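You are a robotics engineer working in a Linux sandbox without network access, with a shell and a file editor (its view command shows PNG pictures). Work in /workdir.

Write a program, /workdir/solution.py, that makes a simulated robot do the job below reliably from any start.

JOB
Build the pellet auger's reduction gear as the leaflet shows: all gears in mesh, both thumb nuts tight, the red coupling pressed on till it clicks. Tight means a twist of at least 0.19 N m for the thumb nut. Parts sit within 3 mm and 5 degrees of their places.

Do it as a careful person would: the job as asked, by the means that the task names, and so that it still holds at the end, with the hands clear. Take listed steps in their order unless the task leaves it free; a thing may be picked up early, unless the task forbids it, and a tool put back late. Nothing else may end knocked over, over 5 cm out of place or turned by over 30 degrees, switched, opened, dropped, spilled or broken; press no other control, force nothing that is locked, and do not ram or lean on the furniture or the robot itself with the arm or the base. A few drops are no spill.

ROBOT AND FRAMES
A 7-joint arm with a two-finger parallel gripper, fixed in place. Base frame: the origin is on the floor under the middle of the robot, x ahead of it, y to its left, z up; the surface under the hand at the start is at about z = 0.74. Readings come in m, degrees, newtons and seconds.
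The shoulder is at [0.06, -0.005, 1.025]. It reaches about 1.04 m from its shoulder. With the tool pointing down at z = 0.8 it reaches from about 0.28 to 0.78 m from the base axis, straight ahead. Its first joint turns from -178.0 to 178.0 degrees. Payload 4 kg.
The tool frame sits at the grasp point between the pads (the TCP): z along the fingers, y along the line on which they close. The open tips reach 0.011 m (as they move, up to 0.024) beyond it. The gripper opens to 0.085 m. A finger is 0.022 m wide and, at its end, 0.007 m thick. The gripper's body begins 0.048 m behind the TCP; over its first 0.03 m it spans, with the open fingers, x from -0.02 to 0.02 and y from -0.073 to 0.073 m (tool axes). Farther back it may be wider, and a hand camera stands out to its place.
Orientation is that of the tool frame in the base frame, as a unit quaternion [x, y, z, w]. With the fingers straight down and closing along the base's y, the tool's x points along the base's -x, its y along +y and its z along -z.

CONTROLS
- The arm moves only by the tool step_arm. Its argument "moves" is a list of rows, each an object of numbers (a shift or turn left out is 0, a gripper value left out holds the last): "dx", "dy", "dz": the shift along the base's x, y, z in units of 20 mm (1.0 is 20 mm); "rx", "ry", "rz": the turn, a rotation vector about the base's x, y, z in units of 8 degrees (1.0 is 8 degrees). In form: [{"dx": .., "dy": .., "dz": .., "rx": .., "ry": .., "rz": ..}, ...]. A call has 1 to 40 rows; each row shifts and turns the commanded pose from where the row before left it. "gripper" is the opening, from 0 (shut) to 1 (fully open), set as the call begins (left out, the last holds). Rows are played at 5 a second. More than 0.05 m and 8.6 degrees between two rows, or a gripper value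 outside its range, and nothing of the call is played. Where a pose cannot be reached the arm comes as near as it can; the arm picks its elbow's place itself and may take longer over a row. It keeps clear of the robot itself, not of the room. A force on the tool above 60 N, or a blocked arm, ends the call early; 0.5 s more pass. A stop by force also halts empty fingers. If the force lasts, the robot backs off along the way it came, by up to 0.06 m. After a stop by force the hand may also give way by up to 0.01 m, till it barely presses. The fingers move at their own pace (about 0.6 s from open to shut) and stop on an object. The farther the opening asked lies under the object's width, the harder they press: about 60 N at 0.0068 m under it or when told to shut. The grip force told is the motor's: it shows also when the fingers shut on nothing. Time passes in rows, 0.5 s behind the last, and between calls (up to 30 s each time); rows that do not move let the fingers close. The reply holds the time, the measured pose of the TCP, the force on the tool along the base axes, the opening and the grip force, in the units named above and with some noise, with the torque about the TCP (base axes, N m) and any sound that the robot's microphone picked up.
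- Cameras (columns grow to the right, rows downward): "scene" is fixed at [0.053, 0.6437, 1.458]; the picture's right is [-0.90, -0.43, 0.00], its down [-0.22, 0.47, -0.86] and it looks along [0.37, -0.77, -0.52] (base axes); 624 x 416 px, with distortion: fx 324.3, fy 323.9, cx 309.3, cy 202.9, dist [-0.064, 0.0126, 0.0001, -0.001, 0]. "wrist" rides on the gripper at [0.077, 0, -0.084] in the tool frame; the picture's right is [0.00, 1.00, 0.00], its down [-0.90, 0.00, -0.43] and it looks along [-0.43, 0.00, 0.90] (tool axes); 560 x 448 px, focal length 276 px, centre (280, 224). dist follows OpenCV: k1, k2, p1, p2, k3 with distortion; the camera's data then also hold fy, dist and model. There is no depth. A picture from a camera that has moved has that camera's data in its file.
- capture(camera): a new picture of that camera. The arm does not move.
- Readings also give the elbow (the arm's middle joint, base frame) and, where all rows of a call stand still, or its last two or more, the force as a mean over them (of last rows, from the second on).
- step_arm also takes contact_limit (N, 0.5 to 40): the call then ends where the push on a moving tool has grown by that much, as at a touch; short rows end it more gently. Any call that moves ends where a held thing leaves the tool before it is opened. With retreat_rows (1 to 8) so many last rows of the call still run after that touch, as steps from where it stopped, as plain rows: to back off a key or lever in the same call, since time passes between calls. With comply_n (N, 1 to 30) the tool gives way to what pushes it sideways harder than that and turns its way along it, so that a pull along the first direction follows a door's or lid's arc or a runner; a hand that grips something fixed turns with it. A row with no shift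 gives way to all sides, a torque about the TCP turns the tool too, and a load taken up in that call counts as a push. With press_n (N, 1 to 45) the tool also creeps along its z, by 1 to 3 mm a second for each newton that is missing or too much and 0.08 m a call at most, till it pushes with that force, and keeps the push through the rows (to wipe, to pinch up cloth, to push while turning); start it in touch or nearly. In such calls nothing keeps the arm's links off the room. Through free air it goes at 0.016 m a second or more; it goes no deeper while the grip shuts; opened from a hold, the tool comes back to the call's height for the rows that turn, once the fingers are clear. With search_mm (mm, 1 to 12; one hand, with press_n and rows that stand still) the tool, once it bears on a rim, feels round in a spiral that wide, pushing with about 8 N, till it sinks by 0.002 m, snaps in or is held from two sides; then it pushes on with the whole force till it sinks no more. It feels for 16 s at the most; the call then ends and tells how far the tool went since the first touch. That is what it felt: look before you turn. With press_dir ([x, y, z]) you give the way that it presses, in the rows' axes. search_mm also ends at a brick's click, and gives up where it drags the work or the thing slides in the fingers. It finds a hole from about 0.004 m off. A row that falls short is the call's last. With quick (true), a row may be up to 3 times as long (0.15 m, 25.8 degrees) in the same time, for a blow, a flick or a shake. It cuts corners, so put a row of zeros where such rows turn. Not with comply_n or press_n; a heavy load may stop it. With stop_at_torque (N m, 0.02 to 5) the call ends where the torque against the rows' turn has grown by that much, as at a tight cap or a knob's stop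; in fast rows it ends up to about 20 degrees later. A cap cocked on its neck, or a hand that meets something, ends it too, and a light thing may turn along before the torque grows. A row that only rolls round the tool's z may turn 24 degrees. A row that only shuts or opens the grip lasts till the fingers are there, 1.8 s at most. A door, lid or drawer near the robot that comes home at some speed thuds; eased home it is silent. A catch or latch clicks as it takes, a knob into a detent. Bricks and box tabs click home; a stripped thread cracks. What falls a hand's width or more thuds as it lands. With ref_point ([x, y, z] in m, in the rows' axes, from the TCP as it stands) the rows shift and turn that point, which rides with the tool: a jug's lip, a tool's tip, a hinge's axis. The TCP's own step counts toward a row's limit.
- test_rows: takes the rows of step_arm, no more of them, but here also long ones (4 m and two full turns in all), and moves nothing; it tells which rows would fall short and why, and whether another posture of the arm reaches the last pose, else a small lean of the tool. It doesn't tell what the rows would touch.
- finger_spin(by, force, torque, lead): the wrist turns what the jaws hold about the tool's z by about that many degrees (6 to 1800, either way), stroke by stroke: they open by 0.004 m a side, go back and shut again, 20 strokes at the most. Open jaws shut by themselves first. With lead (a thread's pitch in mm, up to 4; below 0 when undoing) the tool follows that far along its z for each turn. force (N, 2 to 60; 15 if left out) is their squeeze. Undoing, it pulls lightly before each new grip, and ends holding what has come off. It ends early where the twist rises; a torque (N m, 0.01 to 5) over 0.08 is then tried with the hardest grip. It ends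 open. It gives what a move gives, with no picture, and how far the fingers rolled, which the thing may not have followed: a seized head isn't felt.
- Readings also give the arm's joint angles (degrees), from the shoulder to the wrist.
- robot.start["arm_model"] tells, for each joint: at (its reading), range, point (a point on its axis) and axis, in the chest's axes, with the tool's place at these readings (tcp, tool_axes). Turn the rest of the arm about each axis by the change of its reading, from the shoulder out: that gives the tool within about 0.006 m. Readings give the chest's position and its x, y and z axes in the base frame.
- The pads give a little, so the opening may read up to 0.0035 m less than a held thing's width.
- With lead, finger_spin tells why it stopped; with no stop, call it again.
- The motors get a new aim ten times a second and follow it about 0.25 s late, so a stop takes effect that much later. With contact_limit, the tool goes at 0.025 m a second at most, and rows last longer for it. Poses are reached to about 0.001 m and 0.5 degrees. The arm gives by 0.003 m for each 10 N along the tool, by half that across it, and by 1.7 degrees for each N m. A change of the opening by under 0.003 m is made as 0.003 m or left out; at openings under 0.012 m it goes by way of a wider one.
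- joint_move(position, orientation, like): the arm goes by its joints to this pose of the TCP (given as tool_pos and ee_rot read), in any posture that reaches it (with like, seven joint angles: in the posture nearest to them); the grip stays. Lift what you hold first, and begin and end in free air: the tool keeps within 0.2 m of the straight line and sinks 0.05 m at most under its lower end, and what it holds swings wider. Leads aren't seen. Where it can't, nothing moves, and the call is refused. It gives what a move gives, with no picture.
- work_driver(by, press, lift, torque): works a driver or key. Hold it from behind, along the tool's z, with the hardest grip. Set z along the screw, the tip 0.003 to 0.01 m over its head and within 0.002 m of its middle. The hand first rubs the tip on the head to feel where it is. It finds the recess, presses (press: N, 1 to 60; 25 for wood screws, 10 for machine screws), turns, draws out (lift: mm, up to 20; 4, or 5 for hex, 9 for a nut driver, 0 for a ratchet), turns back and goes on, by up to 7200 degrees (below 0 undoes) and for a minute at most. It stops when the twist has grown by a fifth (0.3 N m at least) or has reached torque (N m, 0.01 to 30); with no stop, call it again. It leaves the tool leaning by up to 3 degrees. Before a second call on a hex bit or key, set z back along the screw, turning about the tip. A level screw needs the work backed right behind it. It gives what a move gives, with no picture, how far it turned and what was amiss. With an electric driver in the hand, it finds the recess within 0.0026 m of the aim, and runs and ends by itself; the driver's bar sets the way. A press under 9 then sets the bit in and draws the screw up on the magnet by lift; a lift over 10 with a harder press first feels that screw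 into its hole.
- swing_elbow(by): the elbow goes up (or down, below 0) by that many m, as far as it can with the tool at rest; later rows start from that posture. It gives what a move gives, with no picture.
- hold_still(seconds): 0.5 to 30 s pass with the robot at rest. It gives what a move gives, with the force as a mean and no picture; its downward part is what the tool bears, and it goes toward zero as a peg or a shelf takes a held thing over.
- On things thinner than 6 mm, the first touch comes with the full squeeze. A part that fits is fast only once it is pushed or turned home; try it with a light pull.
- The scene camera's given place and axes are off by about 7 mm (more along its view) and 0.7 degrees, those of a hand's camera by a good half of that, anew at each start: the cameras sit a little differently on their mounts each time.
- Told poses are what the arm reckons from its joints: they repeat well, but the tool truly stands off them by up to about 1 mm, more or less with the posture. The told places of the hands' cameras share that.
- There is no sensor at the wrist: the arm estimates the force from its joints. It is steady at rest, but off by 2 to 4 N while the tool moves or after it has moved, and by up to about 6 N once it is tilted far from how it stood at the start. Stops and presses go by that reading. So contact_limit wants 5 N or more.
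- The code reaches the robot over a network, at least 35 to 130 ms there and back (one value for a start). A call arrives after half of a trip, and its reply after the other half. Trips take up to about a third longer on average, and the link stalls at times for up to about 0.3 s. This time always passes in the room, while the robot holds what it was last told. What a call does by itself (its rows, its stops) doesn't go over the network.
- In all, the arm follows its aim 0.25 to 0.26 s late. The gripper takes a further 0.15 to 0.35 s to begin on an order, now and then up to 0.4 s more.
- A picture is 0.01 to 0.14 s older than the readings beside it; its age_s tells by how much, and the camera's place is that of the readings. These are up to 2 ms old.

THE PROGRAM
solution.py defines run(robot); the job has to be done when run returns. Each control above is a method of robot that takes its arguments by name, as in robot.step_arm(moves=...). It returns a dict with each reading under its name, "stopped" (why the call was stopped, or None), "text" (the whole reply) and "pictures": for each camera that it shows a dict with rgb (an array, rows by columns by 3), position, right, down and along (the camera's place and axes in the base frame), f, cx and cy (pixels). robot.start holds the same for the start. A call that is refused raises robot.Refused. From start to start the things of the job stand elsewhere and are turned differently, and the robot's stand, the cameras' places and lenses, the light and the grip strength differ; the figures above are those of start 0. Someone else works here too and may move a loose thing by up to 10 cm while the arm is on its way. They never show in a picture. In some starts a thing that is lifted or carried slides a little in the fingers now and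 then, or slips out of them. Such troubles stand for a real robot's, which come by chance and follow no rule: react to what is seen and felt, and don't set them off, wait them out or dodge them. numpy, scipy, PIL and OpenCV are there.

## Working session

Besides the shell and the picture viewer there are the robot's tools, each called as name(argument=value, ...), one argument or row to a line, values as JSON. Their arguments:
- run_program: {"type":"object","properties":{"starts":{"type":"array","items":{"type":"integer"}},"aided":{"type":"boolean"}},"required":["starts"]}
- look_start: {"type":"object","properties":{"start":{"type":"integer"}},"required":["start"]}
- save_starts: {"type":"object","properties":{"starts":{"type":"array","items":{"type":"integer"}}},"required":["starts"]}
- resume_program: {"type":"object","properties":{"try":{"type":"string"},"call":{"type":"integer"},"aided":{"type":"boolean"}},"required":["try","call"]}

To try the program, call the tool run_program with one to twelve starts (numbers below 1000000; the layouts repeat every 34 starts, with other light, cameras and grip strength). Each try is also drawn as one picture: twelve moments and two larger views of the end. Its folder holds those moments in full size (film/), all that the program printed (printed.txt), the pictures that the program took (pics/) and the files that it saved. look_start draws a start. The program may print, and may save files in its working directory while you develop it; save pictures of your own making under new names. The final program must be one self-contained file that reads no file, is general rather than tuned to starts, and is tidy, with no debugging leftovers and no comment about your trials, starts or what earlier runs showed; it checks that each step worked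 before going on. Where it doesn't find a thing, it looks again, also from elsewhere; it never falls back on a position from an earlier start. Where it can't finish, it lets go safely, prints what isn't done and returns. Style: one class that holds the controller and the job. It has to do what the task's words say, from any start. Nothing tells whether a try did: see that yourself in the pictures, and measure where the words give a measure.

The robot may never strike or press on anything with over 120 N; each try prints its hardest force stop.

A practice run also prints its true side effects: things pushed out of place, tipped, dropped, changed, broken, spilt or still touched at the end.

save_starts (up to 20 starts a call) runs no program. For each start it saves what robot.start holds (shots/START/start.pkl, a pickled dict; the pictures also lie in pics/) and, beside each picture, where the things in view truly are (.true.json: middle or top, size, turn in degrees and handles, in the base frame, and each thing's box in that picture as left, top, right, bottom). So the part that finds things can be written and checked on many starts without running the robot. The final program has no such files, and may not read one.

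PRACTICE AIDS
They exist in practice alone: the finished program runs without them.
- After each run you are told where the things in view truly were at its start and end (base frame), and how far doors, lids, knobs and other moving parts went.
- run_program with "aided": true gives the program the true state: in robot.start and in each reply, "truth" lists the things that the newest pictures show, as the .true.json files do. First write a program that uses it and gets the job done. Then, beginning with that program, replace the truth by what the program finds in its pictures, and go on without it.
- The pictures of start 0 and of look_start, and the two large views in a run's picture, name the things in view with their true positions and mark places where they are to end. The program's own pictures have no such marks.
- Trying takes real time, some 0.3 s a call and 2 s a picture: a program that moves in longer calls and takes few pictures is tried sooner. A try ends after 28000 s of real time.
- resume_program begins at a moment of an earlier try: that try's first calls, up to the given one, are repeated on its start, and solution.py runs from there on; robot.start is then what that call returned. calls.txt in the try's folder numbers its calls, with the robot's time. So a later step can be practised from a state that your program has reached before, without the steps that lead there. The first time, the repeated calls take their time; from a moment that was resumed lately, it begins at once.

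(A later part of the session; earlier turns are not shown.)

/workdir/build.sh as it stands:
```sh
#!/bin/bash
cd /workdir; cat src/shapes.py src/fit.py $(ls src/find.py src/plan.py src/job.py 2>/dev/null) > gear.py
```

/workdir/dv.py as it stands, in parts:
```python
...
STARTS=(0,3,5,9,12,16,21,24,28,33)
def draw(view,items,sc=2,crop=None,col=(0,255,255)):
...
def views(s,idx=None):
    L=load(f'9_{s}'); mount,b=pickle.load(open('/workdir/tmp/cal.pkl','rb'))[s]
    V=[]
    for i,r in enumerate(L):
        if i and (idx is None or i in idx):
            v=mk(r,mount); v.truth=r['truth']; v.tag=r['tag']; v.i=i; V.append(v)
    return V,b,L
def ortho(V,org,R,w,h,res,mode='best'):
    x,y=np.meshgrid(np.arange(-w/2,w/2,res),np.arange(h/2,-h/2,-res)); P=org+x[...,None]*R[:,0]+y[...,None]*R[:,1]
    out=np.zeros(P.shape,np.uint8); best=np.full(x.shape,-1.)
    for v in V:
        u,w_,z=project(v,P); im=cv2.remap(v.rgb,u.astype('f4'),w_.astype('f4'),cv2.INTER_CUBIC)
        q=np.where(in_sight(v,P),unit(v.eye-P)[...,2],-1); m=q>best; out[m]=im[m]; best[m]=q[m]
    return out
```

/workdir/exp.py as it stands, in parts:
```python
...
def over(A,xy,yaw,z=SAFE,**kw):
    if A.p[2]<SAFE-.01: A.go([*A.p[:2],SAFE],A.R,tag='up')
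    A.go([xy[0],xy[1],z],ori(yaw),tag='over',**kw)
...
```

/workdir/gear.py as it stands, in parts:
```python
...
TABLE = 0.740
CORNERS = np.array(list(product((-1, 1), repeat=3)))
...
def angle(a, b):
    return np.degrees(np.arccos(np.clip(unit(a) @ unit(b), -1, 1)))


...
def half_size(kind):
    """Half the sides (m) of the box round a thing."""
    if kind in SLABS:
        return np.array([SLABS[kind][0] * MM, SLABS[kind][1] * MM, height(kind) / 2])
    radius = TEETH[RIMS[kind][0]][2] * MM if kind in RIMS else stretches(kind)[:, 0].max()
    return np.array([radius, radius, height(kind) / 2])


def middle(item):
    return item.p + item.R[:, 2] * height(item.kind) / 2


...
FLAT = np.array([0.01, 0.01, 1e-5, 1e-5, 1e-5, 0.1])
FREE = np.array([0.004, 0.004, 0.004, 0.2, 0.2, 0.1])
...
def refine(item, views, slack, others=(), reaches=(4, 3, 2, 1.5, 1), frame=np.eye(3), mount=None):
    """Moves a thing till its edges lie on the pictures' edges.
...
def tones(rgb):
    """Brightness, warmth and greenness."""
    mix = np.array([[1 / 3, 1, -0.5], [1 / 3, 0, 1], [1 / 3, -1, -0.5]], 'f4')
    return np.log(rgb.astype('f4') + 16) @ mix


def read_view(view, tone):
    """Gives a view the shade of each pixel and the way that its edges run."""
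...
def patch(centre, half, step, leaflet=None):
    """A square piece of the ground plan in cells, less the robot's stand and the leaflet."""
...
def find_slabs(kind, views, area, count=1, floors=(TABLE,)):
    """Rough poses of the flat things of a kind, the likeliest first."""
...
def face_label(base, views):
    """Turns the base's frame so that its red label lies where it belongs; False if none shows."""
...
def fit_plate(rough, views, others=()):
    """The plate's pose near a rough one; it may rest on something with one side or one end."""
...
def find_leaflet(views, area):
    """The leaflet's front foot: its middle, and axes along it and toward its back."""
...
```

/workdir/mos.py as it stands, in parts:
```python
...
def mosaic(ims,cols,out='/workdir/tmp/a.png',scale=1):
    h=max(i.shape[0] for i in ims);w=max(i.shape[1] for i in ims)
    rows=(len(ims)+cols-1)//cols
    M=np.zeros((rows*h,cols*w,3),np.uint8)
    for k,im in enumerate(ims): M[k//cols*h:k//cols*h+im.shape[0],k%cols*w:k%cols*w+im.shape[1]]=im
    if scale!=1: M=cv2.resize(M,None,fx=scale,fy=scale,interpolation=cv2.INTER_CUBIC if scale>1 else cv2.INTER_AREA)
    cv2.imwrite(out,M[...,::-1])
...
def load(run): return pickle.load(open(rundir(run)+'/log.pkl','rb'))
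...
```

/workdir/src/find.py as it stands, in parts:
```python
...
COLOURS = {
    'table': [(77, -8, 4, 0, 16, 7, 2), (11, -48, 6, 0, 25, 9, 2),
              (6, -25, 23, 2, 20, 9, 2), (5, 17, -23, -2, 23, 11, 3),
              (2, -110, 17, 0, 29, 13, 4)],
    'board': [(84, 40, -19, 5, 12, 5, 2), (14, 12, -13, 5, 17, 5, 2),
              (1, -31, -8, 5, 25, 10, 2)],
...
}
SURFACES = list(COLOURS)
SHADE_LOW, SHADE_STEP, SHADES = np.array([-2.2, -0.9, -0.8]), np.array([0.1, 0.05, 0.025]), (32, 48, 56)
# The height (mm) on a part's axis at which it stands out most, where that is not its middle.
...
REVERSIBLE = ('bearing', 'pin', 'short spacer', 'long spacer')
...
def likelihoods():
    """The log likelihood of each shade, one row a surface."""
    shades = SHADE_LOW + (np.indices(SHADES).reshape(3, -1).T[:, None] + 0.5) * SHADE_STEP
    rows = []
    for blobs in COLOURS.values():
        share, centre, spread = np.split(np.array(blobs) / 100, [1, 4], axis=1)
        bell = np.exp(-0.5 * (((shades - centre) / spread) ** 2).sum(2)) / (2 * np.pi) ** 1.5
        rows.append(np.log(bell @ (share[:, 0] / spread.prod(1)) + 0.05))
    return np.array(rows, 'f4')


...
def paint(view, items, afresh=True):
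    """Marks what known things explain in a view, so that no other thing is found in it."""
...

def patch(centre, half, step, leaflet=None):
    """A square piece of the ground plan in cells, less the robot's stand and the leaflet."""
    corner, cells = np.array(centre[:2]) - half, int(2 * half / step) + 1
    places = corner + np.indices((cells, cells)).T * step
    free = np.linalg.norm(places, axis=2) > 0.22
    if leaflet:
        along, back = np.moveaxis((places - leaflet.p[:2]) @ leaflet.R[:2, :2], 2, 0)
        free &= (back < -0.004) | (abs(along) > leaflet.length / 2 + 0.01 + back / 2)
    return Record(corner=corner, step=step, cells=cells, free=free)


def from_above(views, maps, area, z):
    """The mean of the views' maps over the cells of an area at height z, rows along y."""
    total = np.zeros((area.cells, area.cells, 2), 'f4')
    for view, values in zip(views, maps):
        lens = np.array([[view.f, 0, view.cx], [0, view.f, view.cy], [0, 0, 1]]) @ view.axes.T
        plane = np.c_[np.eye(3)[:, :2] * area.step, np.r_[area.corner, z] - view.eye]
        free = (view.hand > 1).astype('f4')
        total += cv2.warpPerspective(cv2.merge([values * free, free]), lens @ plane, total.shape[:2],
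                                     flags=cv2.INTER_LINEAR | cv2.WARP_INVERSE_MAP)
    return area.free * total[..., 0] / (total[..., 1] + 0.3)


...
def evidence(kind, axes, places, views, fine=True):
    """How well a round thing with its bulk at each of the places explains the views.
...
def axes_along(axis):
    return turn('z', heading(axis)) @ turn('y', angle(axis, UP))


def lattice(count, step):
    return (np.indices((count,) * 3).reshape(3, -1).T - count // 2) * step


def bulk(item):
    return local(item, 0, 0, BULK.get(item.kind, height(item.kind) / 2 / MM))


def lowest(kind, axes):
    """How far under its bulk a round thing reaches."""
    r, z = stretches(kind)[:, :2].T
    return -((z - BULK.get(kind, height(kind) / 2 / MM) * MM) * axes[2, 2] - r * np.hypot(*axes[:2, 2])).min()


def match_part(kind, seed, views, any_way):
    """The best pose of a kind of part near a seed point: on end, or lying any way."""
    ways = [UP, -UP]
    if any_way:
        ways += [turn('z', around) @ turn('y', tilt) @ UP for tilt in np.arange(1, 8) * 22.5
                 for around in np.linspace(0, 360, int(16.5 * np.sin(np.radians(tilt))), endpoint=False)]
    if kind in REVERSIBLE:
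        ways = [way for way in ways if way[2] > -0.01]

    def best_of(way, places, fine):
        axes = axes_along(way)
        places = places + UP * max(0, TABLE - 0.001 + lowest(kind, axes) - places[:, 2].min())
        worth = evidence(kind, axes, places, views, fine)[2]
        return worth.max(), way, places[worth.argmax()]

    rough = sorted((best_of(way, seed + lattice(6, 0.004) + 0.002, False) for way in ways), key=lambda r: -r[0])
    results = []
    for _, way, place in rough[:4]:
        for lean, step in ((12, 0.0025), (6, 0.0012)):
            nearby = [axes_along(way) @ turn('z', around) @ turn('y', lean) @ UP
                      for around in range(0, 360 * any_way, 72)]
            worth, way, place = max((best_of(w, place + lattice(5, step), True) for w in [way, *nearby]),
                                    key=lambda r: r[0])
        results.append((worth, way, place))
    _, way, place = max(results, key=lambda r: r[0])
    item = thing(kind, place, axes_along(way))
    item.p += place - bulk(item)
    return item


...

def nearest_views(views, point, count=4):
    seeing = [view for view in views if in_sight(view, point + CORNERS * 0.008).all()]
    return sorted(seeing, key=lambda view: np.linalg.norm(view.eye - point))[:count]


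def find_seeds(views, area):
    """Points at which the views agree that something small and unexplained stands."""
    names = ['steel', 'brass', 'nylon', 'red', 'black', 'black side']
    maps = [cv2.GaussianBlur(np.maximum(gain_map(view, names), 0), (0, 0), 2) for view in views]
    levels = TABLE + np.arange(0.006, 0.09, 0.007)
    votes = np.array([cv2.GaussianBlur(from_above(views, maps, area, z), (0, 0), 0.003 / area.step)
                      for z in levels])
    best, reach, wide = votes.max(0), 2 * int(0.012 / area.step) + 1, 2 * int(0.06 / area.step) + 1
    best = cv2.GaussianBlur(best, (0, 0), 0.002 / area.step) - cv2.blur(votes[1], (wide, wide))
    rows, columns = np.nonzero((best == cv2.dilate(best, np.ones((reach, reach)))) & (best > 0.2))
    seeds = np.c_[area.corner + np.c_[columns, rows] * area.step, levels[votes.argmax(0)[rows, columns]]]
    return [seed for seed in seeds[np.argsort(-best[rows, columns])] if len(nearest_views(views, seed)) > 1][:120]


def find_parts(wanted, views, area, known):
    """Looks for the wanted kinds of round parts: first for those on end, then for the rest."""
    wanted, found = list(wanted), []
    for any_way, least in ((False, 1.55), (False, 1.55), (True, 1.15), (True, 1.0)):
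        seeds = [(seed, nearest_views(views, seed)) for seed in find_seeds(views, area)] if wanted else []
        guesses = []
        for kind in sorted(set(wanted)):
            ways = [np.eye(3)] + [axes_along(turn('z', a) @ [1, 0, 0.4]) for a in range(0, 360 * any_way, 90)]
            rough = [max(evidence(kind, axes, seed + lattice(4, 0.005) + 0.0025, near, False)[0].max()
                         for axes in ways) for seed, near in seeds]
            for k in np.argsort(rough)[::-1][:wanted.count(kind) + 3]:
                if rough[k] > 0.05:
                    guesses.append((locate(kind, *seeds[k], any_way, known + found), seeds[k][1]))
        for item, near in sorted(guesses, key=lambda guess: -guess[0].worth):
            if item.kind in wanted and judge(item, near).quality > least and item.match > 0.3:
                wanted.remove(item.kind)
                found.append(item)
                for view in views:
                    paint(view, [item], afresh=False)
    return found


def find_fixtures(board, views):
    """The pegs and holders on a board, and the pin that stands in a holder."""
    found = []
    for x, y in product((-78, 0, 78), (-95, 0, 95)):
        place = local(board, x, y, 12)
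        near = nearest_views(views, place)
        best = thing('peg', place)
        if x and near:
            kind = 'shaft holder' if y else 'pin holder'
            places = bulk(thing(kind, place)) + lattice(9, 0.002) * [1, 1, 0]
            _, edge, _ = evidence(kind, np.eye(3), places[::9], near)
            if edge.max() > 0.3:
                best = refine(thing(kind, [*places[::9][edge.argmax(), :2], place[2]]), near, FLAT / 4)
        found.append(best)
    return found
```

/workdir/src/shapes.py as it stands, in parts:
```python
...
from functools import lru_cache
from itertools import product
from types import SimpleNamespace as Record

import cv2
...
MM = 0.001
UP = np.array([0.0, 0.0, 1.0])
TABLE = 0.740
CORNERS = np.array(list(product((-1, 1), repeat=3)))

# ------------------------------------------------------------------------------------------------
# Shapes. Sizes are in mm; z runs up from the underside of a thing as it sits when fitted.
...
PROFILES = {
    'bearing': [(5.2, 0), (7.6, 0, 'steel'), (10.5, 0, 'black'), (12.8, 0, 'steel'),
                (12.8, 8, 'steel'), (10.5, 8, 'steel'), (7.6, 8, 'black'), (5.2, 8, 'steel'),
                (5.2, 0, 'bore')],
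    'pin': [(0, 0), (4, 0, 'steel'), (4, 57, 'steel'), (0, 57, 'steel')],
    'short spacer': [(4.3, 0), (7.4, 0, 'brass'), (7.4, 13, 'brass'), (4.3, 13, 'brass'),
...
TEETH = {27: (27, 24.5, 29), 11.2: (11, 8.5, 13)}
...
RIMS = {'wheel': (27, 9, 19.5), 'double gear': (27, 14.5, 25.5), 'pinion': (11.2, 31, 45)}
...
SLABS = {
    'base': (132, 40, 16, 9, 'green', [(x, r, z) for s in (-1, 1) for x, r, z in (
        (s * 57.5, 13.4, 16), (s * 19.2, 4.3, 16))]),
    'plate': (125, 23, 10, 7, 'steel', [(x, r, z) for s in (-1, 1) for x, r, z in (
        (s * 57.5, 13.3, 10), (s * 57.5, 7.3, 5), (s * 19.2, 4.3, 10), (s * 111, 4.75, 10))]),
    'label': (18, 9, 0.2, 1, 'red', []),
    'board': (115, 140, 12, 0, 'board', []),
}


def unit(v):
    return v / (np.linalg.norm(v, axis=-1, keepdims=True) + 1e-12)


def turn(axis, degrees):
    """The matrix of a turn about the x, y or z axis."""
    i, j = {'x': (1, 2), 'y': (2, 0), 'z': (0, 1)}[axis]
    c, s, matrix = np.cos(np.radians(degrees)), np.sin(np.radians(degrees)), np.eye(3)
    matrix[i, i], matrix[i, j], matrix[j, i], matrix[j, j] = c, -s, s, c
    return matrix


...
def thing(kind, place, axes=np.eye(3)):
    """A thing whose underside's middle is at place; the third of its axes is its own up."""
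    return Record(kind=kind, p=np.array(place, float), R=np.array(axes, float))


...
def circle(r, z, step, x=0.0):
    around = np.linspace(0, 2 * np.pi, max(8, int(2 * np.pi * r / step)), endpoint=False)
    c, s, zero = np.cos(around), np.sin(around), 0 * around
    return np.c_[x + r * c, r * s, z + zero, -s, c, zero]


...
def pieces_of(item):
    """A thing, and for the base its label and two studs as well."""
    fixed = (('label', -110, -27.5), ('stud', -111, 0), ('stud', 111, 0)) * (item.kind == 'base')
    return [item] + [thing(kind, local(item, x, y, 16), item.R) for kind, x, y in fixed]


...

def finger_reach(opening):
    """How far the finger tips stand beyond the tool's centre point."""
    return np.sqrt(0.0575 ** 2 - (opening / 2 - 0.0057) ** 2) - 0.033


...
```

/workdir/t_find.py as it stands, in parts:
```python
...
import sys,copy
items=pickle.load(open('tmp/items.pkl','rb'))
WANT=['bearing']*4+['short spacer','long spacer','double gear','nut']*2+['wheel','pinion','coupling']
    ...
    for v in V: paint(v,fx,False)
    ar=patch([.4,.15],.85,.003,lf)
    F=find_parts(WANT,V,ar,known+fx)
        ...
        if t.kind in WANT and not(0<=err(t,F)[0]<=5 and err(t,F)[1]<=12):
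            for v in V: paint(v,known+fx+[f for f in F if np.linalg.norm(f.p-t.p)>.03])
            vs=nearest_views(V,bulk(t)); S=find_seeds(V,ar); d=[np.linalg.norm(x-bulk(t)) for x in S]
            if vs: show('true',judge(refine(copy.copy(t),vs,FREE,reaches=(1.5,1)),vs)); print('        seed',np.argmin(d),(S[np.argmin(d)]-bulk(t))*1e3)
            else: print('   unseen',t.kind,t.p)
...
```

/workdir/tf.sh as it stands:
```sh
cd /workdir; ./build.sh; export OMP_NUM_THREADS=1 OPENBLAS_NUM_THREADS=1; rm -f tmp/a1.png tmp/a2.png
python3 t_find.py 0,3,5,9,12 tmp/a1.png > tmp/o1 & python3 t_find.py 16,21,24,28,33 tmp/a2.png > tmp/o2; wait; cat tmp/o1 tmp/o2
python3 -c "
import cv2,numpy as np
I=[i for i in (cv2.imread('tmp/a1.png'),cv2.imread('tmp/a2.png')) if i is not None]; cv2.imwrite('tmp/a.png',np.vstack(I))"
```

```bash
cd /workdir; cat > t_hull.py <<'E'
from dv import *
items=pickle.load(open('tmp/items.pkl','rb'))
ims=[]
for s in STARTS:
    V,b,L=views(s,range(1,13)); T=items[s]
    tone=np.median([np.median(tones(v.rgb[:250:4,::4]).reshape(-1,3),0) for v in V],0)
    for v in V: read_view(v,tone)
    lf=find_leaflet(V,patch([.4,.15],.85,.005)); area=patch([.4,.15],.85,.005,lf)
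    K=find_slabs('board',V,area,2)+find_slabs('base',V,area)+find_slabs('plate',V,area)
    P=np.vstack([middle(k)+(CORNERS*half_size(k.kind))@k.R.T for k in K]+[lf.p+lf.R[:,0]*lf.length/2*a for a in(-1,1)])[:,:2]
    H=cv2.convexHull(np.array(P,'f4')*1000)
    print(s,sorted([(round(-cv2.pointPolygonTest(H,(t.p[0]*1e3,t.p[1]*1e3),True)),t.kind) for t in T])[-3:])
    im=ortho(V,np.array([.45,.2,TABLE]),np.eye(3),1.3,1.7,.004)
    cv2.polylines(im,[np.int32(np.c_[(H[:,0,0]/1e3+.2)/.004,(1.05-H[:,0,1]/1e3)/.004])],True,(0,255,0)); ims.append(im)
mosaic(ims,5)
E
OMP_NUM_THREADS=1 python3 t_hull.py
```

```text
0 [(28, 'nut'), (37, 'coupling'), (38, 'double gear')]
3 [(40, 'wheel'), (46, 'long spacer'), (63, 'short spacer')]
5 [(-4, 'short spacer'), (5, 'long spacer'), (65, 'bearing')]
9 [(49, 'nut'), (50, 'bearing'), (96, 'short spacer')]
12 [(39, 'nut'), (57, 'pinion'), (80, 'bearing')]
16 [(25, 'bearing'), (33, 'bearing'), (35, 'coupling')]
21 [(45, 'bearing'), (50, 'coupling'), (51, 'nut')]
24 [(38, 'bearing'), (38, 'short spacer'), (61, 'wheel')]
28 [(22, 'double gear'), (28, 'wheel'), (57, 'short spacer')]
33 [(45, 'short spacer'), (64, 'long spacer'), (77, 'pinion')]
```

View /workdir/tmp/a.png

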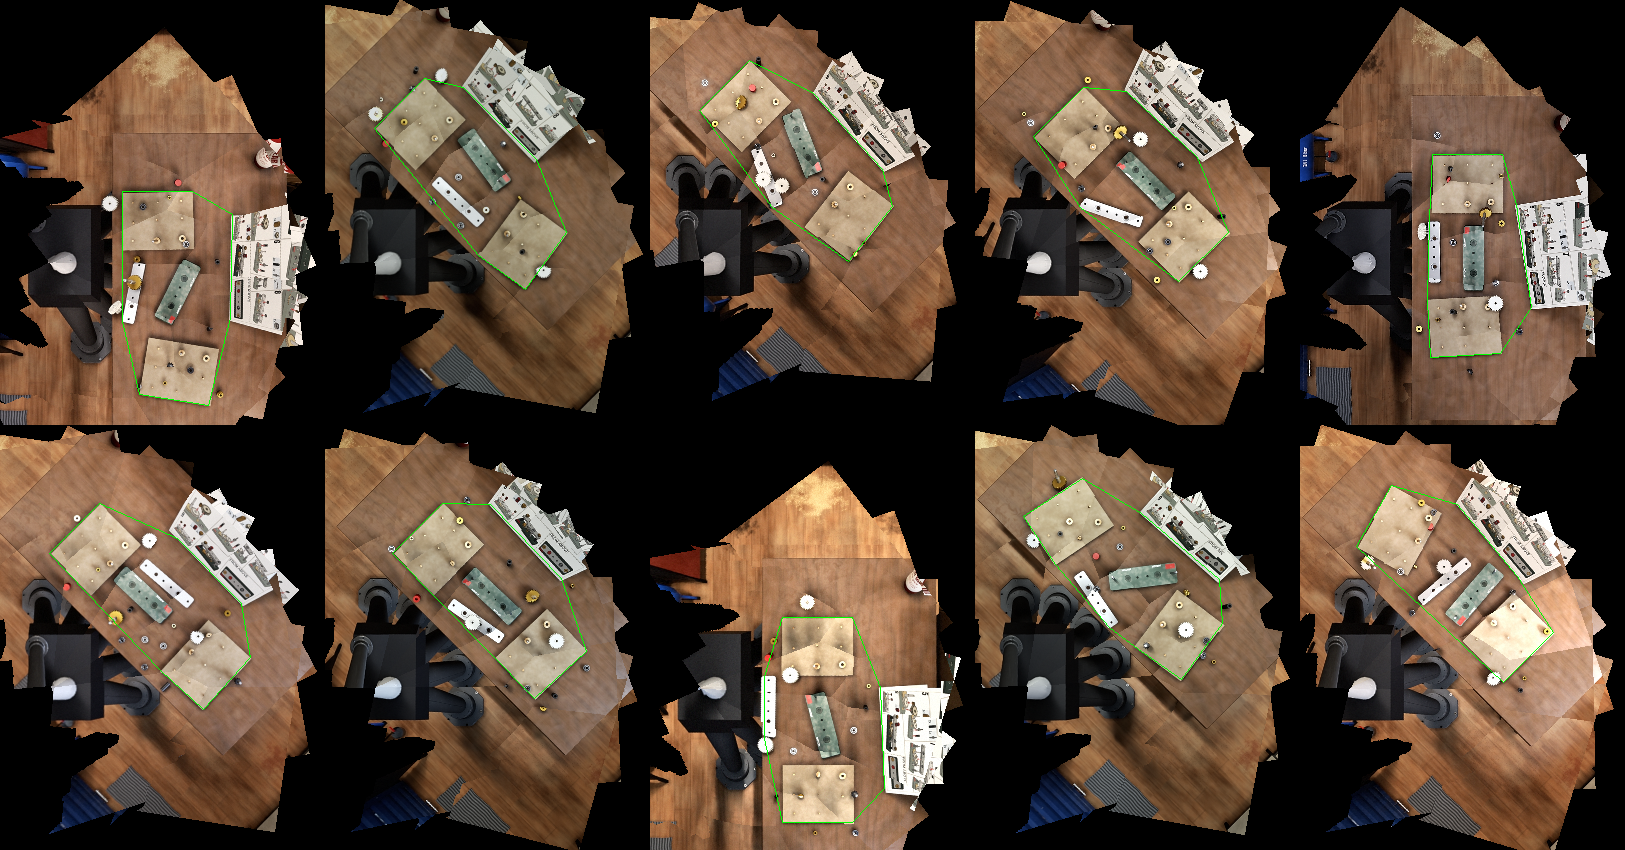

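```bash
cd /workdir; python3 - <<'E'
import re
s=open('src/shapes.py').read()
s=s.replace('''def finger_reach(opening):''','''def box_skin(low, high, step):
    """Points on the faces of a box."""
    grid = np.stack(np.meshgrid(*[np.linspace(a, b, int(np.ceil((b - a) / step)) + 1)
                                  for a, b in zip(low, high)]), -1).reshape(-1, 3)
    return grid[((grid == low) | (grid == high)).any(1)]


@lru_cache(None)
def skin(kind):
    """Points all over a thing, in its own frame; a toothed rim counts as full."""
    if kind in SLABS:
        return box_skin(half_size(kind) * [-1, -1, 0], half_size(kind) * [1, 1, 2], 2 * MM)
    corners = [(TEETH[r][2] if r in TEETH else r, z) for r, z, *_ in PROFILES[kind]]
    rings = [np.linspace(a, b, int(np.hypot(*np.subtract(a, b)) / 2) + 2)
             for a, b in zip(corners, corners[1:])]
    return np.vstack([circle(r, z, 2)[:, :3] for r, z in np.vstack(rings)]) * MM


def spread(item, points):
    """Points of a thing's or the tool's own frame, in the frame that it stands in."""
    return item.p + points @ item.R.T


def patch(centre, half, step, leaflet=None):
    """A square piece of the ground plan in cells, rows along y.

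    free tells where things may stand: not on the robot's stand, nor in or behind the leaflet.
    top is the height of the table and the leaflet.
    """
    corner, cells = np.array(centre[:2]) - half, int(2 * half / step) + 1
    places = (corner + np.indices((cells, cells)).T * step).astype('f4')
    free, top = np.linalg.norm(places, axis=2) > 0.22, np.full((cells, cells), TABLE, 'f4')
    if leaflet:
        along, back = np.moveaxis((places - leaflet.p[:2]) @ leaflet.R[:2, :2], 2, 0)
        aside = abs(along) - leaflet.length / 2
        free &= (back < -0.004) | (aside > 0.01 + back / 2)
        top += (aside < 0.012) * np.clip((back + 0.008) * 1.7, 0, 0.275)
    return Record(corner=corner, step=step, cells=cells, free=free, top=top)


def cell(area, points):
    """The rows and columns of an area's cells that points lie over."""
    index = np.clip((points[..., :2] - area.corner) / area.step + 0.5, 0, area.cells - 1).astype(int)
    return index[..., 1], index[..., 0]


def relief(area, items, margin):
    """An area with things standing on it: its heights, each spread sideways by a margin."""
    top = area.top.copy()
    for piece in [piece for item in items for piece in pieces_of(item)]:
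        points = spread(piece, skin(piece.kind))
        np.maximum.at(top, cell(area, points), points[:, 2].astype('f4'))
    wide = 2 * round(margin / area.step) + 1
    return Record(**{**vars(area), 'top': cv2.dilate(top, np.ones((wide, wide)))})


def clash(ground, points):
    """How far points would have to rise to be clear of a relief; below 0 if they are."""
    return float((ground.top[cell(ground, points)] - points[:, 2]).max())


def hull(area, items, leaflet, margin):
    """The cells of an area that lie among things and the leaflet's foot, or within a margin."""
    points = [spread(item, CORNERS * half_size(item.kind)) for item in items]
    if leaflet:
        points.append(spread(leaflet, CORNERS * [leaflet.length / 2, 0, 0]))
    points = (np.vstack(points)[:, :2] - area.corner) / area.step
    outside = np.ones(area.free.shape, 'u1')
    cv2.fillConvexPoly(outside, cv2.convexHull(points.round().astype('i4')), 0)
    return cv2.distanceTransform(outside, cv2.DIST_L2, 5) <= margin / area.step


def finger_reach(opening):''')
open('src/shapes.py','w').write(s)
f=open('src/find.py').read()
a=f.index('def patch('); b=f.index('def from_above(')
f=f[:a]+f[b:]
a=f.index('def match_part('); b=f.index('def nearest_views(')
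f=f[:a]+'''def best_place(kind, way, places, views, fine):
    """Of the places for a part's bulk, with its axis along way: the best worth, way and place."""
    axes = axes_along(way)
    places = places + UP * max(0, TABLE - 0.001 + lowest(kind, axes) - places[:, 2].min())
    worth = evidence(kind, axes, places, views, fine)[2]
    return worth.max(), way, places[worth.argmax()]


def match_part(kind, seed, views, any_way):
    """The best pose of a kind of part near a seed point, and the best one the other way up."""
    ways = [UP, -UP]
    if any_way:
        ways += [turn('z', around) @ turn('y', tilt) @ UP for tilt in np.arange(1, 8) * 22.5
                 for around in np.linspace(0, 360, int(16.5 * np.sin(np.radians(tilt))), endpoint=False)]
    if kind in REVERSIBLE:
        ways = [way for way in ways if way[2] > -0.01]

    def polish(worth, way, place):
        for lean, step in ((12, 0.0025), (6, 0.0012)):
            nearby = [axes_along(way) @ turn('z', around) @ turn('y', lean) @ UP
                      for around in range(0, 360 * any_way, 72)]
            worth, way, place = max((best_place(kind, w, place + lattice(5, step), views, True)
                                     for w in [way, *nearby]), key=FIRST)
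        return worth, way, place

    places = seed + lattice(6, 0.004) + 0.002
    rough = sorted((best_place(kind, way, places, views, False) for way in ways), key=FIRST)
    results = [max((polish(*guess) for guess in rough[-4 if any_way else -1:]), key=FIRST)]
    if kind not in REVERSIBLE:
        worth, way, place = results[0]
        results.append(polish(worth, -way, place))
    items = [thing(kind, place, axes_along(way)) for _, way, place in results]
    for item in items:
        item.p += item.p - bulk(item)
    return items


def judge(item, views, ground):
    """Sets how well a round thing explains the views; one that hangs in the air does badly."""
    item.colour, item.edge, item.worth = evidence(item.kind, item.R, bulk(item)[None], views)[:, 0]
    doubt = np.clip(-clash(ground, spread(item, skin(item.kind))) / 0.012 - 0.25, 0, 1)
    item.quality = item.colour + item.edge + item.match - doubt
    item.worth -= doubt * abs(item.worth)
    return item


def settle(guesses, views, others, ground):
    """The best of some rough poses of a part, once each has been fitted and judged."""
    others = [other for other in others if np.linalg.norm(middle(other) - guesses[0].p) < 0.15]
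    return max((judge(refine(item, views, FREE, others, reaches=(3, 2, 1.5, 1)), views, ground)
                for item in guesses), key=lambda item: item.worth)


'''+f[b:]
a=f.index('def find_parts('); b=f.index('def find_fixtures(')
f=f[:a]+'''def guess_parts(kind, count, seeds, any_way):
    """Rough poses of a kind of part at the seeds that look most like it, with their views."""
    ways = [UP] + [turn('z', around) @ [1, 0, 0.5] for around in range(0, 360 * any_way, 90)]
    places = lattice(5, 0.01 if kind in RIMS else 0.004)
    places = places[abs(places[:, 2]) < 0.6 * places.max()]
    rough = [(*max((best_place(kind, unit(way), seed + places, near, False) for way in ways), key=FIRST),
              near) for seed, near in seeds]
    taken = []
    for worth, _, place, near in sorted(rough, key=FIRST, reverse=True):
        if worth > 0 and len(taken) < count and all(np.linalg.norm(place - p) > 0.008 for p in taken):
            taken.append(place)
            yield match_part(kind, place, near, any_way), near


def find_parts(wanted, views, area, known, hints=()):
    """Looks for the wanted kinds of round parts: first for those on end, then for the rest.

    Hints are parts as they were last seen; they compete with the fresh guesses.
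    """
    wanted, found, ground = list(wanted), [], relief(area, known, area.step)
    hints = [([hint], nearest_views(views, bulk(hint))) for hint in hints]
    for any_way, least in ((False, 1.55), (False, 1.55), (True, 1.15), (True, 1.0)):
        seeds = [(seed, nearest_views(views, seed)) for seed in find_seeds(views, area)] if wanted else []
        guesses = [guess for kind in sorted(set(wanted))
                   for guess in guess_parts(kind, wanted.count(kind) + 3, seeds, any_way)]
        guesses += [([thing(hint.kind, hint.p, hint.R)], near) for (hint,), near in hints
                    if near and hint.kind in wanted]
        guesses = [(settle(poses, near, known + found, ground), near) for poses, near in guesses]
        for item, near in sorted(guesses, key=lambda guess: -guess[0].worth):
            if item.kind in wanted and judge(item, near, ground).quality > least and item.match > 0.3:
                wanted.remove(item.kind)
                found.append(item)
                for view in views:
                    paint(view, [item], afresh=False)
    return found


'''+f[b:]
open('src/find.py','w').write(f)
s=open('src/shapes.py').read()
s=s.replace("from itertools import product\n","from itertools import product\nfrom operator import itemgetter\n").replace("CORNERS = np.array(list(product((-1, 1), repeat=3)))\n","CORNERS = np.array(list(product((-1, 1), repeat=3)))\nFIRST = itemgetter(0)\n")
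open('src/shapes.py','w').write(s)
t=open('t_find.py').read()
t=t.replace("ar=patch([.4,.15],.85,.003,lf)","ar=patch([.4,.15],.85,.003,lf); ar.free&=hull(ar,known,lf,.13); G=relief(ar,known+fx,.003)").replace("reaches=(1.5,1)),vs))","reaches=(1.5,1)),vs,G))")
open('t_find.py','w').write(t)
E
bash tf.sh
```

```text
START 0
   plate (1, 3) 0.55
   MISSING ['double gear'] 8.1s
   true double gear  tilt  41 c 0.90 e 0.28 m 0.44 q 1.62 w 1405 (1, 1) [ 0.28 -0.2   0.75] 2
        seed 10 [19.43  4.17 16.52]
START 3
   plate (1, 5) 0.50
   MISSING [] 6.6s
START 5
   plate (1, 0) 0.60
   MISSING ['bearing', 'double gear'] 10.3s
   true double gear  tilt   0 c 0.25 e 0.23 m 0.64 q 1.12 w  592 (1, 0) [0.26 0.34 0.75] 4
        seed 8 [-22.8   -4.15 -18.85]
   true bearing      tilt  47 c 0.51 e 0.42 m 0.60 q 1.53 w  401 (1, 1) [0.28 0.24 0.75] 3
        seed 11 [-1.48  0.5   0.26]
START 9
   plate (1, 1) 0.71
   MISSING ['wheel'] 7.3s
   true wheel        tilt  47 c 0.58 e 0.46 m 0.76 q 1.79 w 1484 (1, 1) [0.37 0.53 0.76] 4
        seed 6 [ 7.82 10.77 14.89]
START 12
   plate (0, 1) 0.83
   MISSING ['double gear', 'wheel'] 10.0s
   true double gear  tilt  42 c 0.85 e 0.27 m 0.57 q 1.69 w 1225 (1, 0) [0.31 0.13 0.75] 2
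        seed 19 [ 4.1  10.8  -4.64]
   true wheel        tilt  47 c 0.62 e 0.48 m 0.78 q 1.89 w 1563 (0, 0) [0.54 0.21 0.76] 4
        seed 17 [ 11.94   2.83 -19.68]
START 16
   plate (1, 2) 0.54
   MISSING ['long spacer'] 8.2s
   true long spacer  tilt  91 c 0.88 e 0.61 m 0.59 q 2.08 w  896 (1, 1) [0.48 0.02 0.75] 4
        seed 4 [ 5.42  4.27 -3.13]
START 21
   plate (1, 2) 0.64
   MISSING ['double gear'] 7.5s
   true double gear  tilt   0 c 0.27 e 0.22 m 0.58 q 1.07 w  635 (0, 0) [0.39 0.27 0.75] 4
        seed 8 [-11.72 -18.82  -4.45]
START 24
   plate (3, 6) 0.46
   MISSING ['bearing'] 7.9s
   true bearing      tilt   3 c -0.06 e 0.01 m 0.12 q 0.07 w -146 (1, 3) [ 0.26 -0.1   0.74] 3
        seed 5 [-40.32  34.73  71.26]
START 28
   plate (1, 4) 0.64
   MISSING ['bearing', 'double gear'] 10.6s
   true bearing      tilt  51 c 0.49 e 0.28 m 0.60 q 1.37 w  356 (1, 2) [0.29 0.39 0.75] 4
        seed 8 [ 3.29  0.86 -6.07]
   true double gear  tilt   0 c 0.85 e 0.28 m 0.68 q 1.80 w 1944 (1, 0) [0.64 0.24 0.75] 4
        seed 7 [ -0.95 -18.11 -20.57]
START 33
   plate (0, 2) 0.65
   found double gear  tilt 180 c 0.80 e 0.19 m 0.60 q 1.59 w 1869 (12, 180) [0.37 0.49 0.78] 4
   MISSING [] 8.5s
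   true double gear  tilt   1 c -0.06 e 0.02 m 0.57 q 0.52 w -181 (1, 1) [0.37 0.49 0.74] 4
        seed 22 [ 0.77  0.98 -1.35]
```

```bash
cd /workdir; cat > t_dbg.py <<'E'
from dv import *
import sys,copy
items=pickle.load(open('tmp/items.pkl','rb'))
for s,kind,xy in [(0,'double gear',(.28,-.2)),(9,'wheel',(.37,.53)),(5,'bearing',(.28,.24)),(5,'double gear',(.26,.34)),(16,'long spacer',(.48,.02)),(28,'double gear',(.64,.24)),(33,'double gear',(.37,.49))]:
    V,b,L=views(s,range(1,13)); T=items[s]
    tone=np.median([np.median(tones(v.rgb[:250:4,::4]).reshape(-1,3),0) for v in V],0)
    for v in V: read_view(v,tone)
    lf=find_leaflet(V,patch([.4,.15],.85,.005)); area=patch([.4,.15],.85,.005,lf); known=[]
    for k,n in(('base',1),('board',2),('plate',1)):
        for it in find_slabs(k,V,area,n):
            if k=='base': face_label(it,V)
            if k=='plate': it=fit_plate(it,nearest_views(V,it.p,5))
            else: refine(it,nearest_views(V,it.p,8),FLAT,reaches=(8,6,4,3,2,1.5,1))
            known.append(it)
            for v in V: paint(v,[it],False)
    t=min((t for t in T if t.kind==kind),key=lambda t:np.linalg.norm(t.p[:2]-xy))
    ar=patch([.4,.15],.85,.003,lf); ar.free&=hull(ar,known,lf,.13); G=relief(ar,known,.003)
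    for v in V: paint(v,[o for o in T if o is not t and o.kind in PROFILES],False)
    S=[(x,nearest_views(V,x)) for x in find_seeds(V,ar)]
    print(s,kind,'true bulk',bulk(t),'seeds',len(S),[(i,((x-bulk(t))*1e3).round()) for i,(x,_) in enumerate(S) if np.linalg.norm((x-bulk(t))[:2])<.05])
    near=nearest_views(V,bulk(t)); print('  true rough',evidence(kind,t.R,bulk(t)[None],near,False).ravel(),'upright',evidence(kind,np.eye(3),bulk(t)[None],near,False).ravel())
    for poses,near in guess_parts(kind,4,S,True):
        r=[judge(refine(copy.copy(p),near,FREE,reaches=(3,2,1.5,1)),near,G) for p in poses]
        print('   ',[(((bulk(p)-bulk(t))*1e3).round(),round(angle(p.R[:,2],t.R[:,2])),round(i.quality,2),round(i.worth)) for p,i in zip(poses,r)])
E
OMP_NUM_THREADS=1 python3 t_dbg.py | sed 's/array//g; s/np.float64//g'
```

```text
0 double gear true bulk [ 0.27 -0.19  0.76] seeds 35 [(10, ([19.,  4., 17.]))]
  true rough [  0.54   0.   811.45] upright [  0.29   0.   621.39]
    [(([477.,  36.,  49.]), 145, (0.66), 819), (([479.,  40.,  42.]), 40, (0.64), 838)]
    [(([455.,  27.,  31.]), 36, (0.6), 747), (([455.,  32.,  30.]), 149, (-0.33), 61)]
    [(([456., 130.,  35.]), 28, (0.58), 353), (([458., 122.,  30.]), 146, (-0.45), 0)]
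    [(([461., 303.,  63.]), 145, (-0.15), 0), (([460., 298.,  56.]), 47, (0.08), 284)]
9 wheel true bulk [0.38 0.52 0.77] seeds 40 [(6, ([ 8., 11., 15.]))]
  true rough [  0.34   0.   821.65] upright [  0.05   0.   118.48]
    [(([-331., -277.,   65.]), 87, (-0.59), 0), (([-327., -282.,   69.]), 94, (-0.71), 0)]
    [(([-162., -460.,   45.]), 53, (-0.68), 0), (([-166., -459.,   41.]), 127, (-0.82), 0)]
    [(([-322., -268.,   75.]), 99, (-0.56), 0), (([-319., -263.,   79.]), 94, (-0.76), -9)]
    [(([-271., -268.,   68.]), 91, (-0.72), 0), (([-275., -269.,   70.]), 95, (-0.84), 0)]
5 bearing true bulk [0.28 0.24 0.75] seeds 48 [(13, ([-1.,  0.,  0.])), (25, ([ -7., -36.,  -7.]))]
  true rough [  0.52   0.   181.07] upright [-0.01  0.   -6.88]
    [(([-128.,  -35.,   -5.]), 65, (0.78), 231)]
    [(([288., 293.,  37.]), 82, (0.02), 0)]
    [(([386., 197.,  14.]), 71, (0.9), 272)]
    [(([356., 223.,  23.]), 69, (0.84), 224)]
5 double gear true bulk [0.26 0.34 0.77] seeds 47 [(11, ([-23.,  -4., -19.])), (30, ([ 37.,  -1., -12.]))]
  true rough [  0.17   0.   362.31] upright [  0.17   0.   362.31]
    [(([429.,  91.,  -5.]), 53, (0.53), 635), (([426.,  93.,  -2.]), 127, (0.52), 628)]
    [(([428.,  90.,  -2.]), 53, (0.54), 645), (([425.,  94.,  -4.]), 127, (0.49), 604)]
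    [(([252., 255.,  45.]), 53, (-0.23), 0), (([255., 250.,  46.]), 127, (-0.41), 0)]
    [(([230., 293.,  28.]), 60, (0.78), 830), (([228., 292.,  27.]), 125, (-0.38), 0)]
16 long spacer true bulk [0.46 0.   0.75] seeds 54 [(4, ([ 5.,  4., -3.]))]
  true rough [  0.84   0.   647.72] upright [  0.26   0.   142.6 ]
    [(([-378.,  292.,   60.]), 152, (-0.16), 0)]
    [(([-384.,  296.,   67.]), 150, (-0.22), 0)]
    [(([-302.,  242.,   71.]), 132, (-0.2), 0)]
    [(([-225.,  197.,   59.]), 84, (-0.13), 0)]
28 double gear true bulk [0.64 0.24 0.77] seeds 40 [(8, ([ -1., -18., -21.]))]
  true rough [   0.5     0.   1087.29] upright [   0.5     0.   1087.29]
    [(([ 75., 241.,  11.]), 53, (0.45), 580), (([ 78., 244.,   4.]), 127, (0.62), 1114)]
    [(([125., 210.,  -9.]), 53, (0.57), 738), (([125., 211.,  -9.]), 122, (0.71), 1128)]
    [(([ 60., 244.,  26.]), 124, (-0.37), 0), (([ 55., 248.,  26.]), 58, (-0.43), 0)]
    [(([-133.,  424.,   18.]), 53, (0.84), 989), (([-133.,  425.,   14.]), 127, (0.49), 783)]
33 double gear true bulk [0.37 0.49 0.76] seeds 54 [(8, ([-11.,   7.,   6.]))]
  true rough [  0.43   0.   968.71] upright [  0.43   0.   968.71]
    [(([ 1.,  1., -4.]), 164, (1.44), 1888), (([1., 0., 0.]), 9, (1.61), 1900)]
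    [(([268.,  -7.,  29.]), 53, (0.72), 1054), (([271.,  -4.,  21.]), 122, (0.7), 1022)]
    [(([270.,  14.,  59.]), 64, (0.58), 602), (([265.,  19.,  64.]), 125, (-0.48), 0)]
    [(([ 98., 205.,  22.]), 126, (0.65), 869), (([ 97., 203.,  24.]), 54, (0.8), 806)]
```

```bash
cd /workdir; python3 - <<'E'
s=open('src/shapes.py').read()
s=s.replace("""    'board': (115, 140, 12, 0, 'board', []),
""","""    'board': (115, 140, 12, 0, 'board', []),
    'sheet': (225, 165, 1, 0, 'print', []),
""")
open('src/shapes.py','w').write(s)
f=open('src/find.py').read()
f=f.replace("SURFACES = list(COLOURS)\n","SURFACES = [*COLOURS, 'print', 'print side']\n")
f=f.replace('''one row a surface."""''','''one row a surface; print can look like anything."""''')
f=f.replace("    return np.array(rows, 'f4')\n","    return np.array(rows + [np.max(rows, axis=0)] * 2, 'f4')\n")
f=f.replace('''@lru_cache(None)
def template(''','''def sheet_of(leaflet):
    """The leaflet's printed face, which leans back from its foot."""
    axes = leaflet.R @ turn('x', 58)
    return thing('sheet', leaflet.p + axes[:, 1] * 0.157, axes)


@lru_cache(None)
def template(''')
a=f.index('def guess_parts('); b=f.index('def find_parts(')
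f=f[:a]+'''def guess_parts(kind, count, seeds, any_way):
    """Rough poses of a kind of part at the seeds that look most like it, with their views."""
    ways = [UP] + [turn('z', around) @ unit(np.array([1, 0, 0.5])) for around in range(0, 360 * any_way, 90)]
    places = lattice(5, 0.01 if kind in RIMS else 0.004)
    places = places[abs(places[:, 2]) < 0.6 * places.max()]
    rough, taken = [], []
    for seed in seeds:
        tops = [seed.floor + lowest(kind, axes_along(way)) for way in ways]
        rough.append((*max((best_place(kind, way, np.minimum(seed.p, [9, 9, top]) + places, seed.views, False)
                            for way, top in zip(ways, tops)), key=FIRST), seed.views))
    for worth, _, place, near in sorted(rough, key=FIRST, reverse=True):
        if worth > 0 and len(taken) < count and all(np.linalg.norm(place - p) > 0.008 for p in taken):
            taken.append(place)
            yield match_part(kind, place, near, any_way), near


'''+f[b:]
f=f.replace('''def find_seeds(views, area):
    """Points at which the views agree that something small and unexplained stands."""''','''def find_seeds(views, area):
    """Points at which the views agree that something small and unexplained stands.

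    Each comes with its nearest views and the height of what it could rest on.
    """''')
f=f.replace('''    return [seed for seed in seeds[np.argsort(-best[rows, columns])] if len(nearest_views(views, seed)) > 1][:120]''','''    floors = cv2.dilate(area.top, np.ones((reach * 2 + 1,) * 2))
    seeds = [Record(p=seed, views=nearest_views(views, seed), floor=floors[cell(area, seed)])
             for seed in seeds[np.argsort(-best[rows, columns])]]
    return [seed for seed in seeds if len(seed.views) > 1][:80]''')
f=f.replace("seeds = [(seed, nearest_views(views, seed)) for seed in find_seeds(views, area)] if wanted else []","seeds = find_seeds(views, ground) if wanted else []")
open('src/find.py','w').write(f)
t=open('t_find.py').read()
t=t.replace("    area=patch([.4,.15],.85,.005,lf)\n","    area=patch([.4,.15],.85,.005,lf)\n    for v in V: paint(v,[sheet_of(lf)])\n").replace("S=find_seeds(V,ar);","S=[x.p for x in find_seeds(V,G)];").replace("paint(v,known+fx+[f","paint(v,[sheet_of(lf)]+known+fx+[f")
open('t_find.py','w').write(t)
E
bash tf.sh
```

```text
START 0
   plate (1, 3) 0.55
   MISSING [] 6.4s
START 3
   plate (1, 5) 0.50
   MISSING [] 6.8s
START 5
   plate (1, 0) 0.60
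   MISSING [] 10.3s
START 9
   plate (1, 1) 0.71
   MISSING ['wheel'] 7.9s
   true wheel        tilt  47 c 0.58 e 0.46 m 0.76 q 1.79 w 1484 (1, 1) [0.37 0.53 0.76] 4
        seed 2 [ 7.82 10.77 14.89]
START 12
   plate (0, 1) 0.83
   MISSING [] 7.4s
START 16
   plate (1, 2) 0.54
   MISSING [] 7.4s
START 21
   plate (1, 2) 0.64
   MISSING ['double gear'] 7.0s
   true double gear  tilt   0 c 0.27 e 0.22 m 0.58 q 1.07 w  635 (0, 0) [0.39 0.27 0.75] 4
        seed 2 [-11.72 -18.82  -4.45]
START 24
   plate (3, 6) 0.46
   MISSING ['bearing'] 8.1s
   true bearing      tilt   3 c -0.06 e 0.01 m 0.12 q 0.07 w -146 (1, 3) [ 0.26 -0.1   0.74] 3
        seed 1 [-40.32  34.73  71.26]
START 28
   plate (1, 4) 0.64
   MISSING ['double gear'] 11.2s
   true double gear  tilt   0 c 0.85 e 0.28 m 0.68 q 1.80 w 1944 (1, 0) [0.64 0.24 0.75] 4
        seed 0 [ -0.95 -18.11 -20.57]
START 33
   plate (0, 2) 0.65
   found double gear  tilt 180 c 0.80 e 0.19 m 0.60 q 1.59 w 1869 (12, 180) [0.37 0.49 0.78] 4
   MISSING [] 8.1s
   true double gear  tilt   1 c -0.06 e 0.02 m 0.57 q 0.52 w -181 (1, 1) [0.37 0.49 0.74] 4
        seed 16 [ 0.77  0.98 -1.35]
```

```bash
cd /workdir; python3 - <<'E'
t=open('t_dbg.py').read()
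t=t.replace("(0,'double gear',(.28,-.2)),(9,'wheel',(.37,.53)),(5,'bearing',(.28,.24)),(5,'double gear',(.26,.34)),(16,'long spacer',(.48,.02)),","(9,'wheel',(.37,.53)),(21,'double gear',(.39,.27)),")
t=t.replace("known=[]\n","known=[]\n    for v in V: paint(v,[sheet_of(lf)])\n")
t=t.replace("S=[(x,nearest_views(V,x)) for x in find_seeds(V,ar)]","S=find_seeds(V,G)").replace("for i,(x,_) in enumerate(S)","for i,x in enumerate(y.p for y in S)")
t+="    ims+=[draw(v,[t],3,(bulk(t),50)) for v in nearest_views(V,bulk(t))]\nmosaic(ims,4)\n"
t=t.replace("import sys,copy","import sys,copy; ims=[]")
open('t_dbg.py','w').write(t)
E
OMP_NUM_THREADS=1 python3 t_dbg.py | sed 's/array//g; s/np.float64//g'
```

```text
9 wheel true bulk [0.38 0.52 0.77] seeds 32 [(2, ([ 8., 11., 15.]))]
  true rough [  0.34   0.   821.65] upright [  0.05   0.   118.48]
    [(([-283., -308.,    8.]), 92, (0.18), 357), (([-278., -313.,   17.]), 91, (-0.21), 128)]
    [(([-256., -376.,    9.]), 85, (-0.1), 184), (([-261., -374.,   14.]), 111, (0.08), 75)]
    [(([-176., -447.,   30.]), 70, (-0.62), 0), (([-168., -441.,   35.]), 109, (-0.69), 0)]
    [(([-221., -369.,   26.]), 58, (-0.8), 0), (([-215., -367.,   23.]), 127, (-0.66), 21)]
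21 double gear true bulk [0.39 0.27 0.77] seeds 32 [(2, ([-12., -19.,  -4.])), (13, ([-33.,  32., -18.]))]
  true rough [  0.13   0.   280.85] upright [  0.13   0.   280.85]
    [(([-1.,  0.,  1.]), 17, (0.84), 467), (([-1., -1., -2.]), 169, (0.09), 82)]
    [(([-244.,  -49.,   25.]), 122, (-0.72), 0), (([-244.,  -53.,   20.]), 58, (-0.79), 0)]
    [(([ -78., -169.,   -4.]), 89, (0.14), 6), (([ -81., -172.,   -0.]), 103, (0.2), -50)]
28 double gear true bulk [0.64 0.24 0.77] seeds 33 [(1, ([ -1., -18., -21.]))]
  true rough [   0.5     0.   1087.29] upright [   0.5     0.   1087.29]
    [(([  1.,  -3., -10.]), 170, (0.97), 1027), (([-3., -3., -2.]), 11, (0.96), 1069)]
    [(([-505.,  -15.,    0.]), 122, (0.13), 275), (([-505.,  -11.,    5.]), 54, (-0.42), 104)]
    [(([-443.,  -55.,   -9.]), 125, (0.16), 169), (([-437.,  -53.,   -1.]), 58, (-0.0), 21)]
33 double gear true bulk [0.37 0.49 0.76] seeds 45 [(1, ([-11.,   7.,   6.]))]
  true rough [  0.43   0.   968.71] upright [  0.43   0.   968.71]
    [(([ 1.,  1., -4.]), 164, (1.44), 1888), (([1., 0., 0.]), 9, (1.61), 1900)]
    [(([-223., -276.,   12.]), 126, (-0.14), -64), (([-221., -273.,   11.]), 66, (0.32), 243)]
    [(([ -59., -391.,    7.]), 72, (0.31), 126), (([ -64., -393.,   12.]), 120, (0.03), 40)]
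    [(([ 263., -343.,   14.]), 53, (-0.25), -511), (([ 265., -346.,    6.]), 127, (-0.22), -469)]
```

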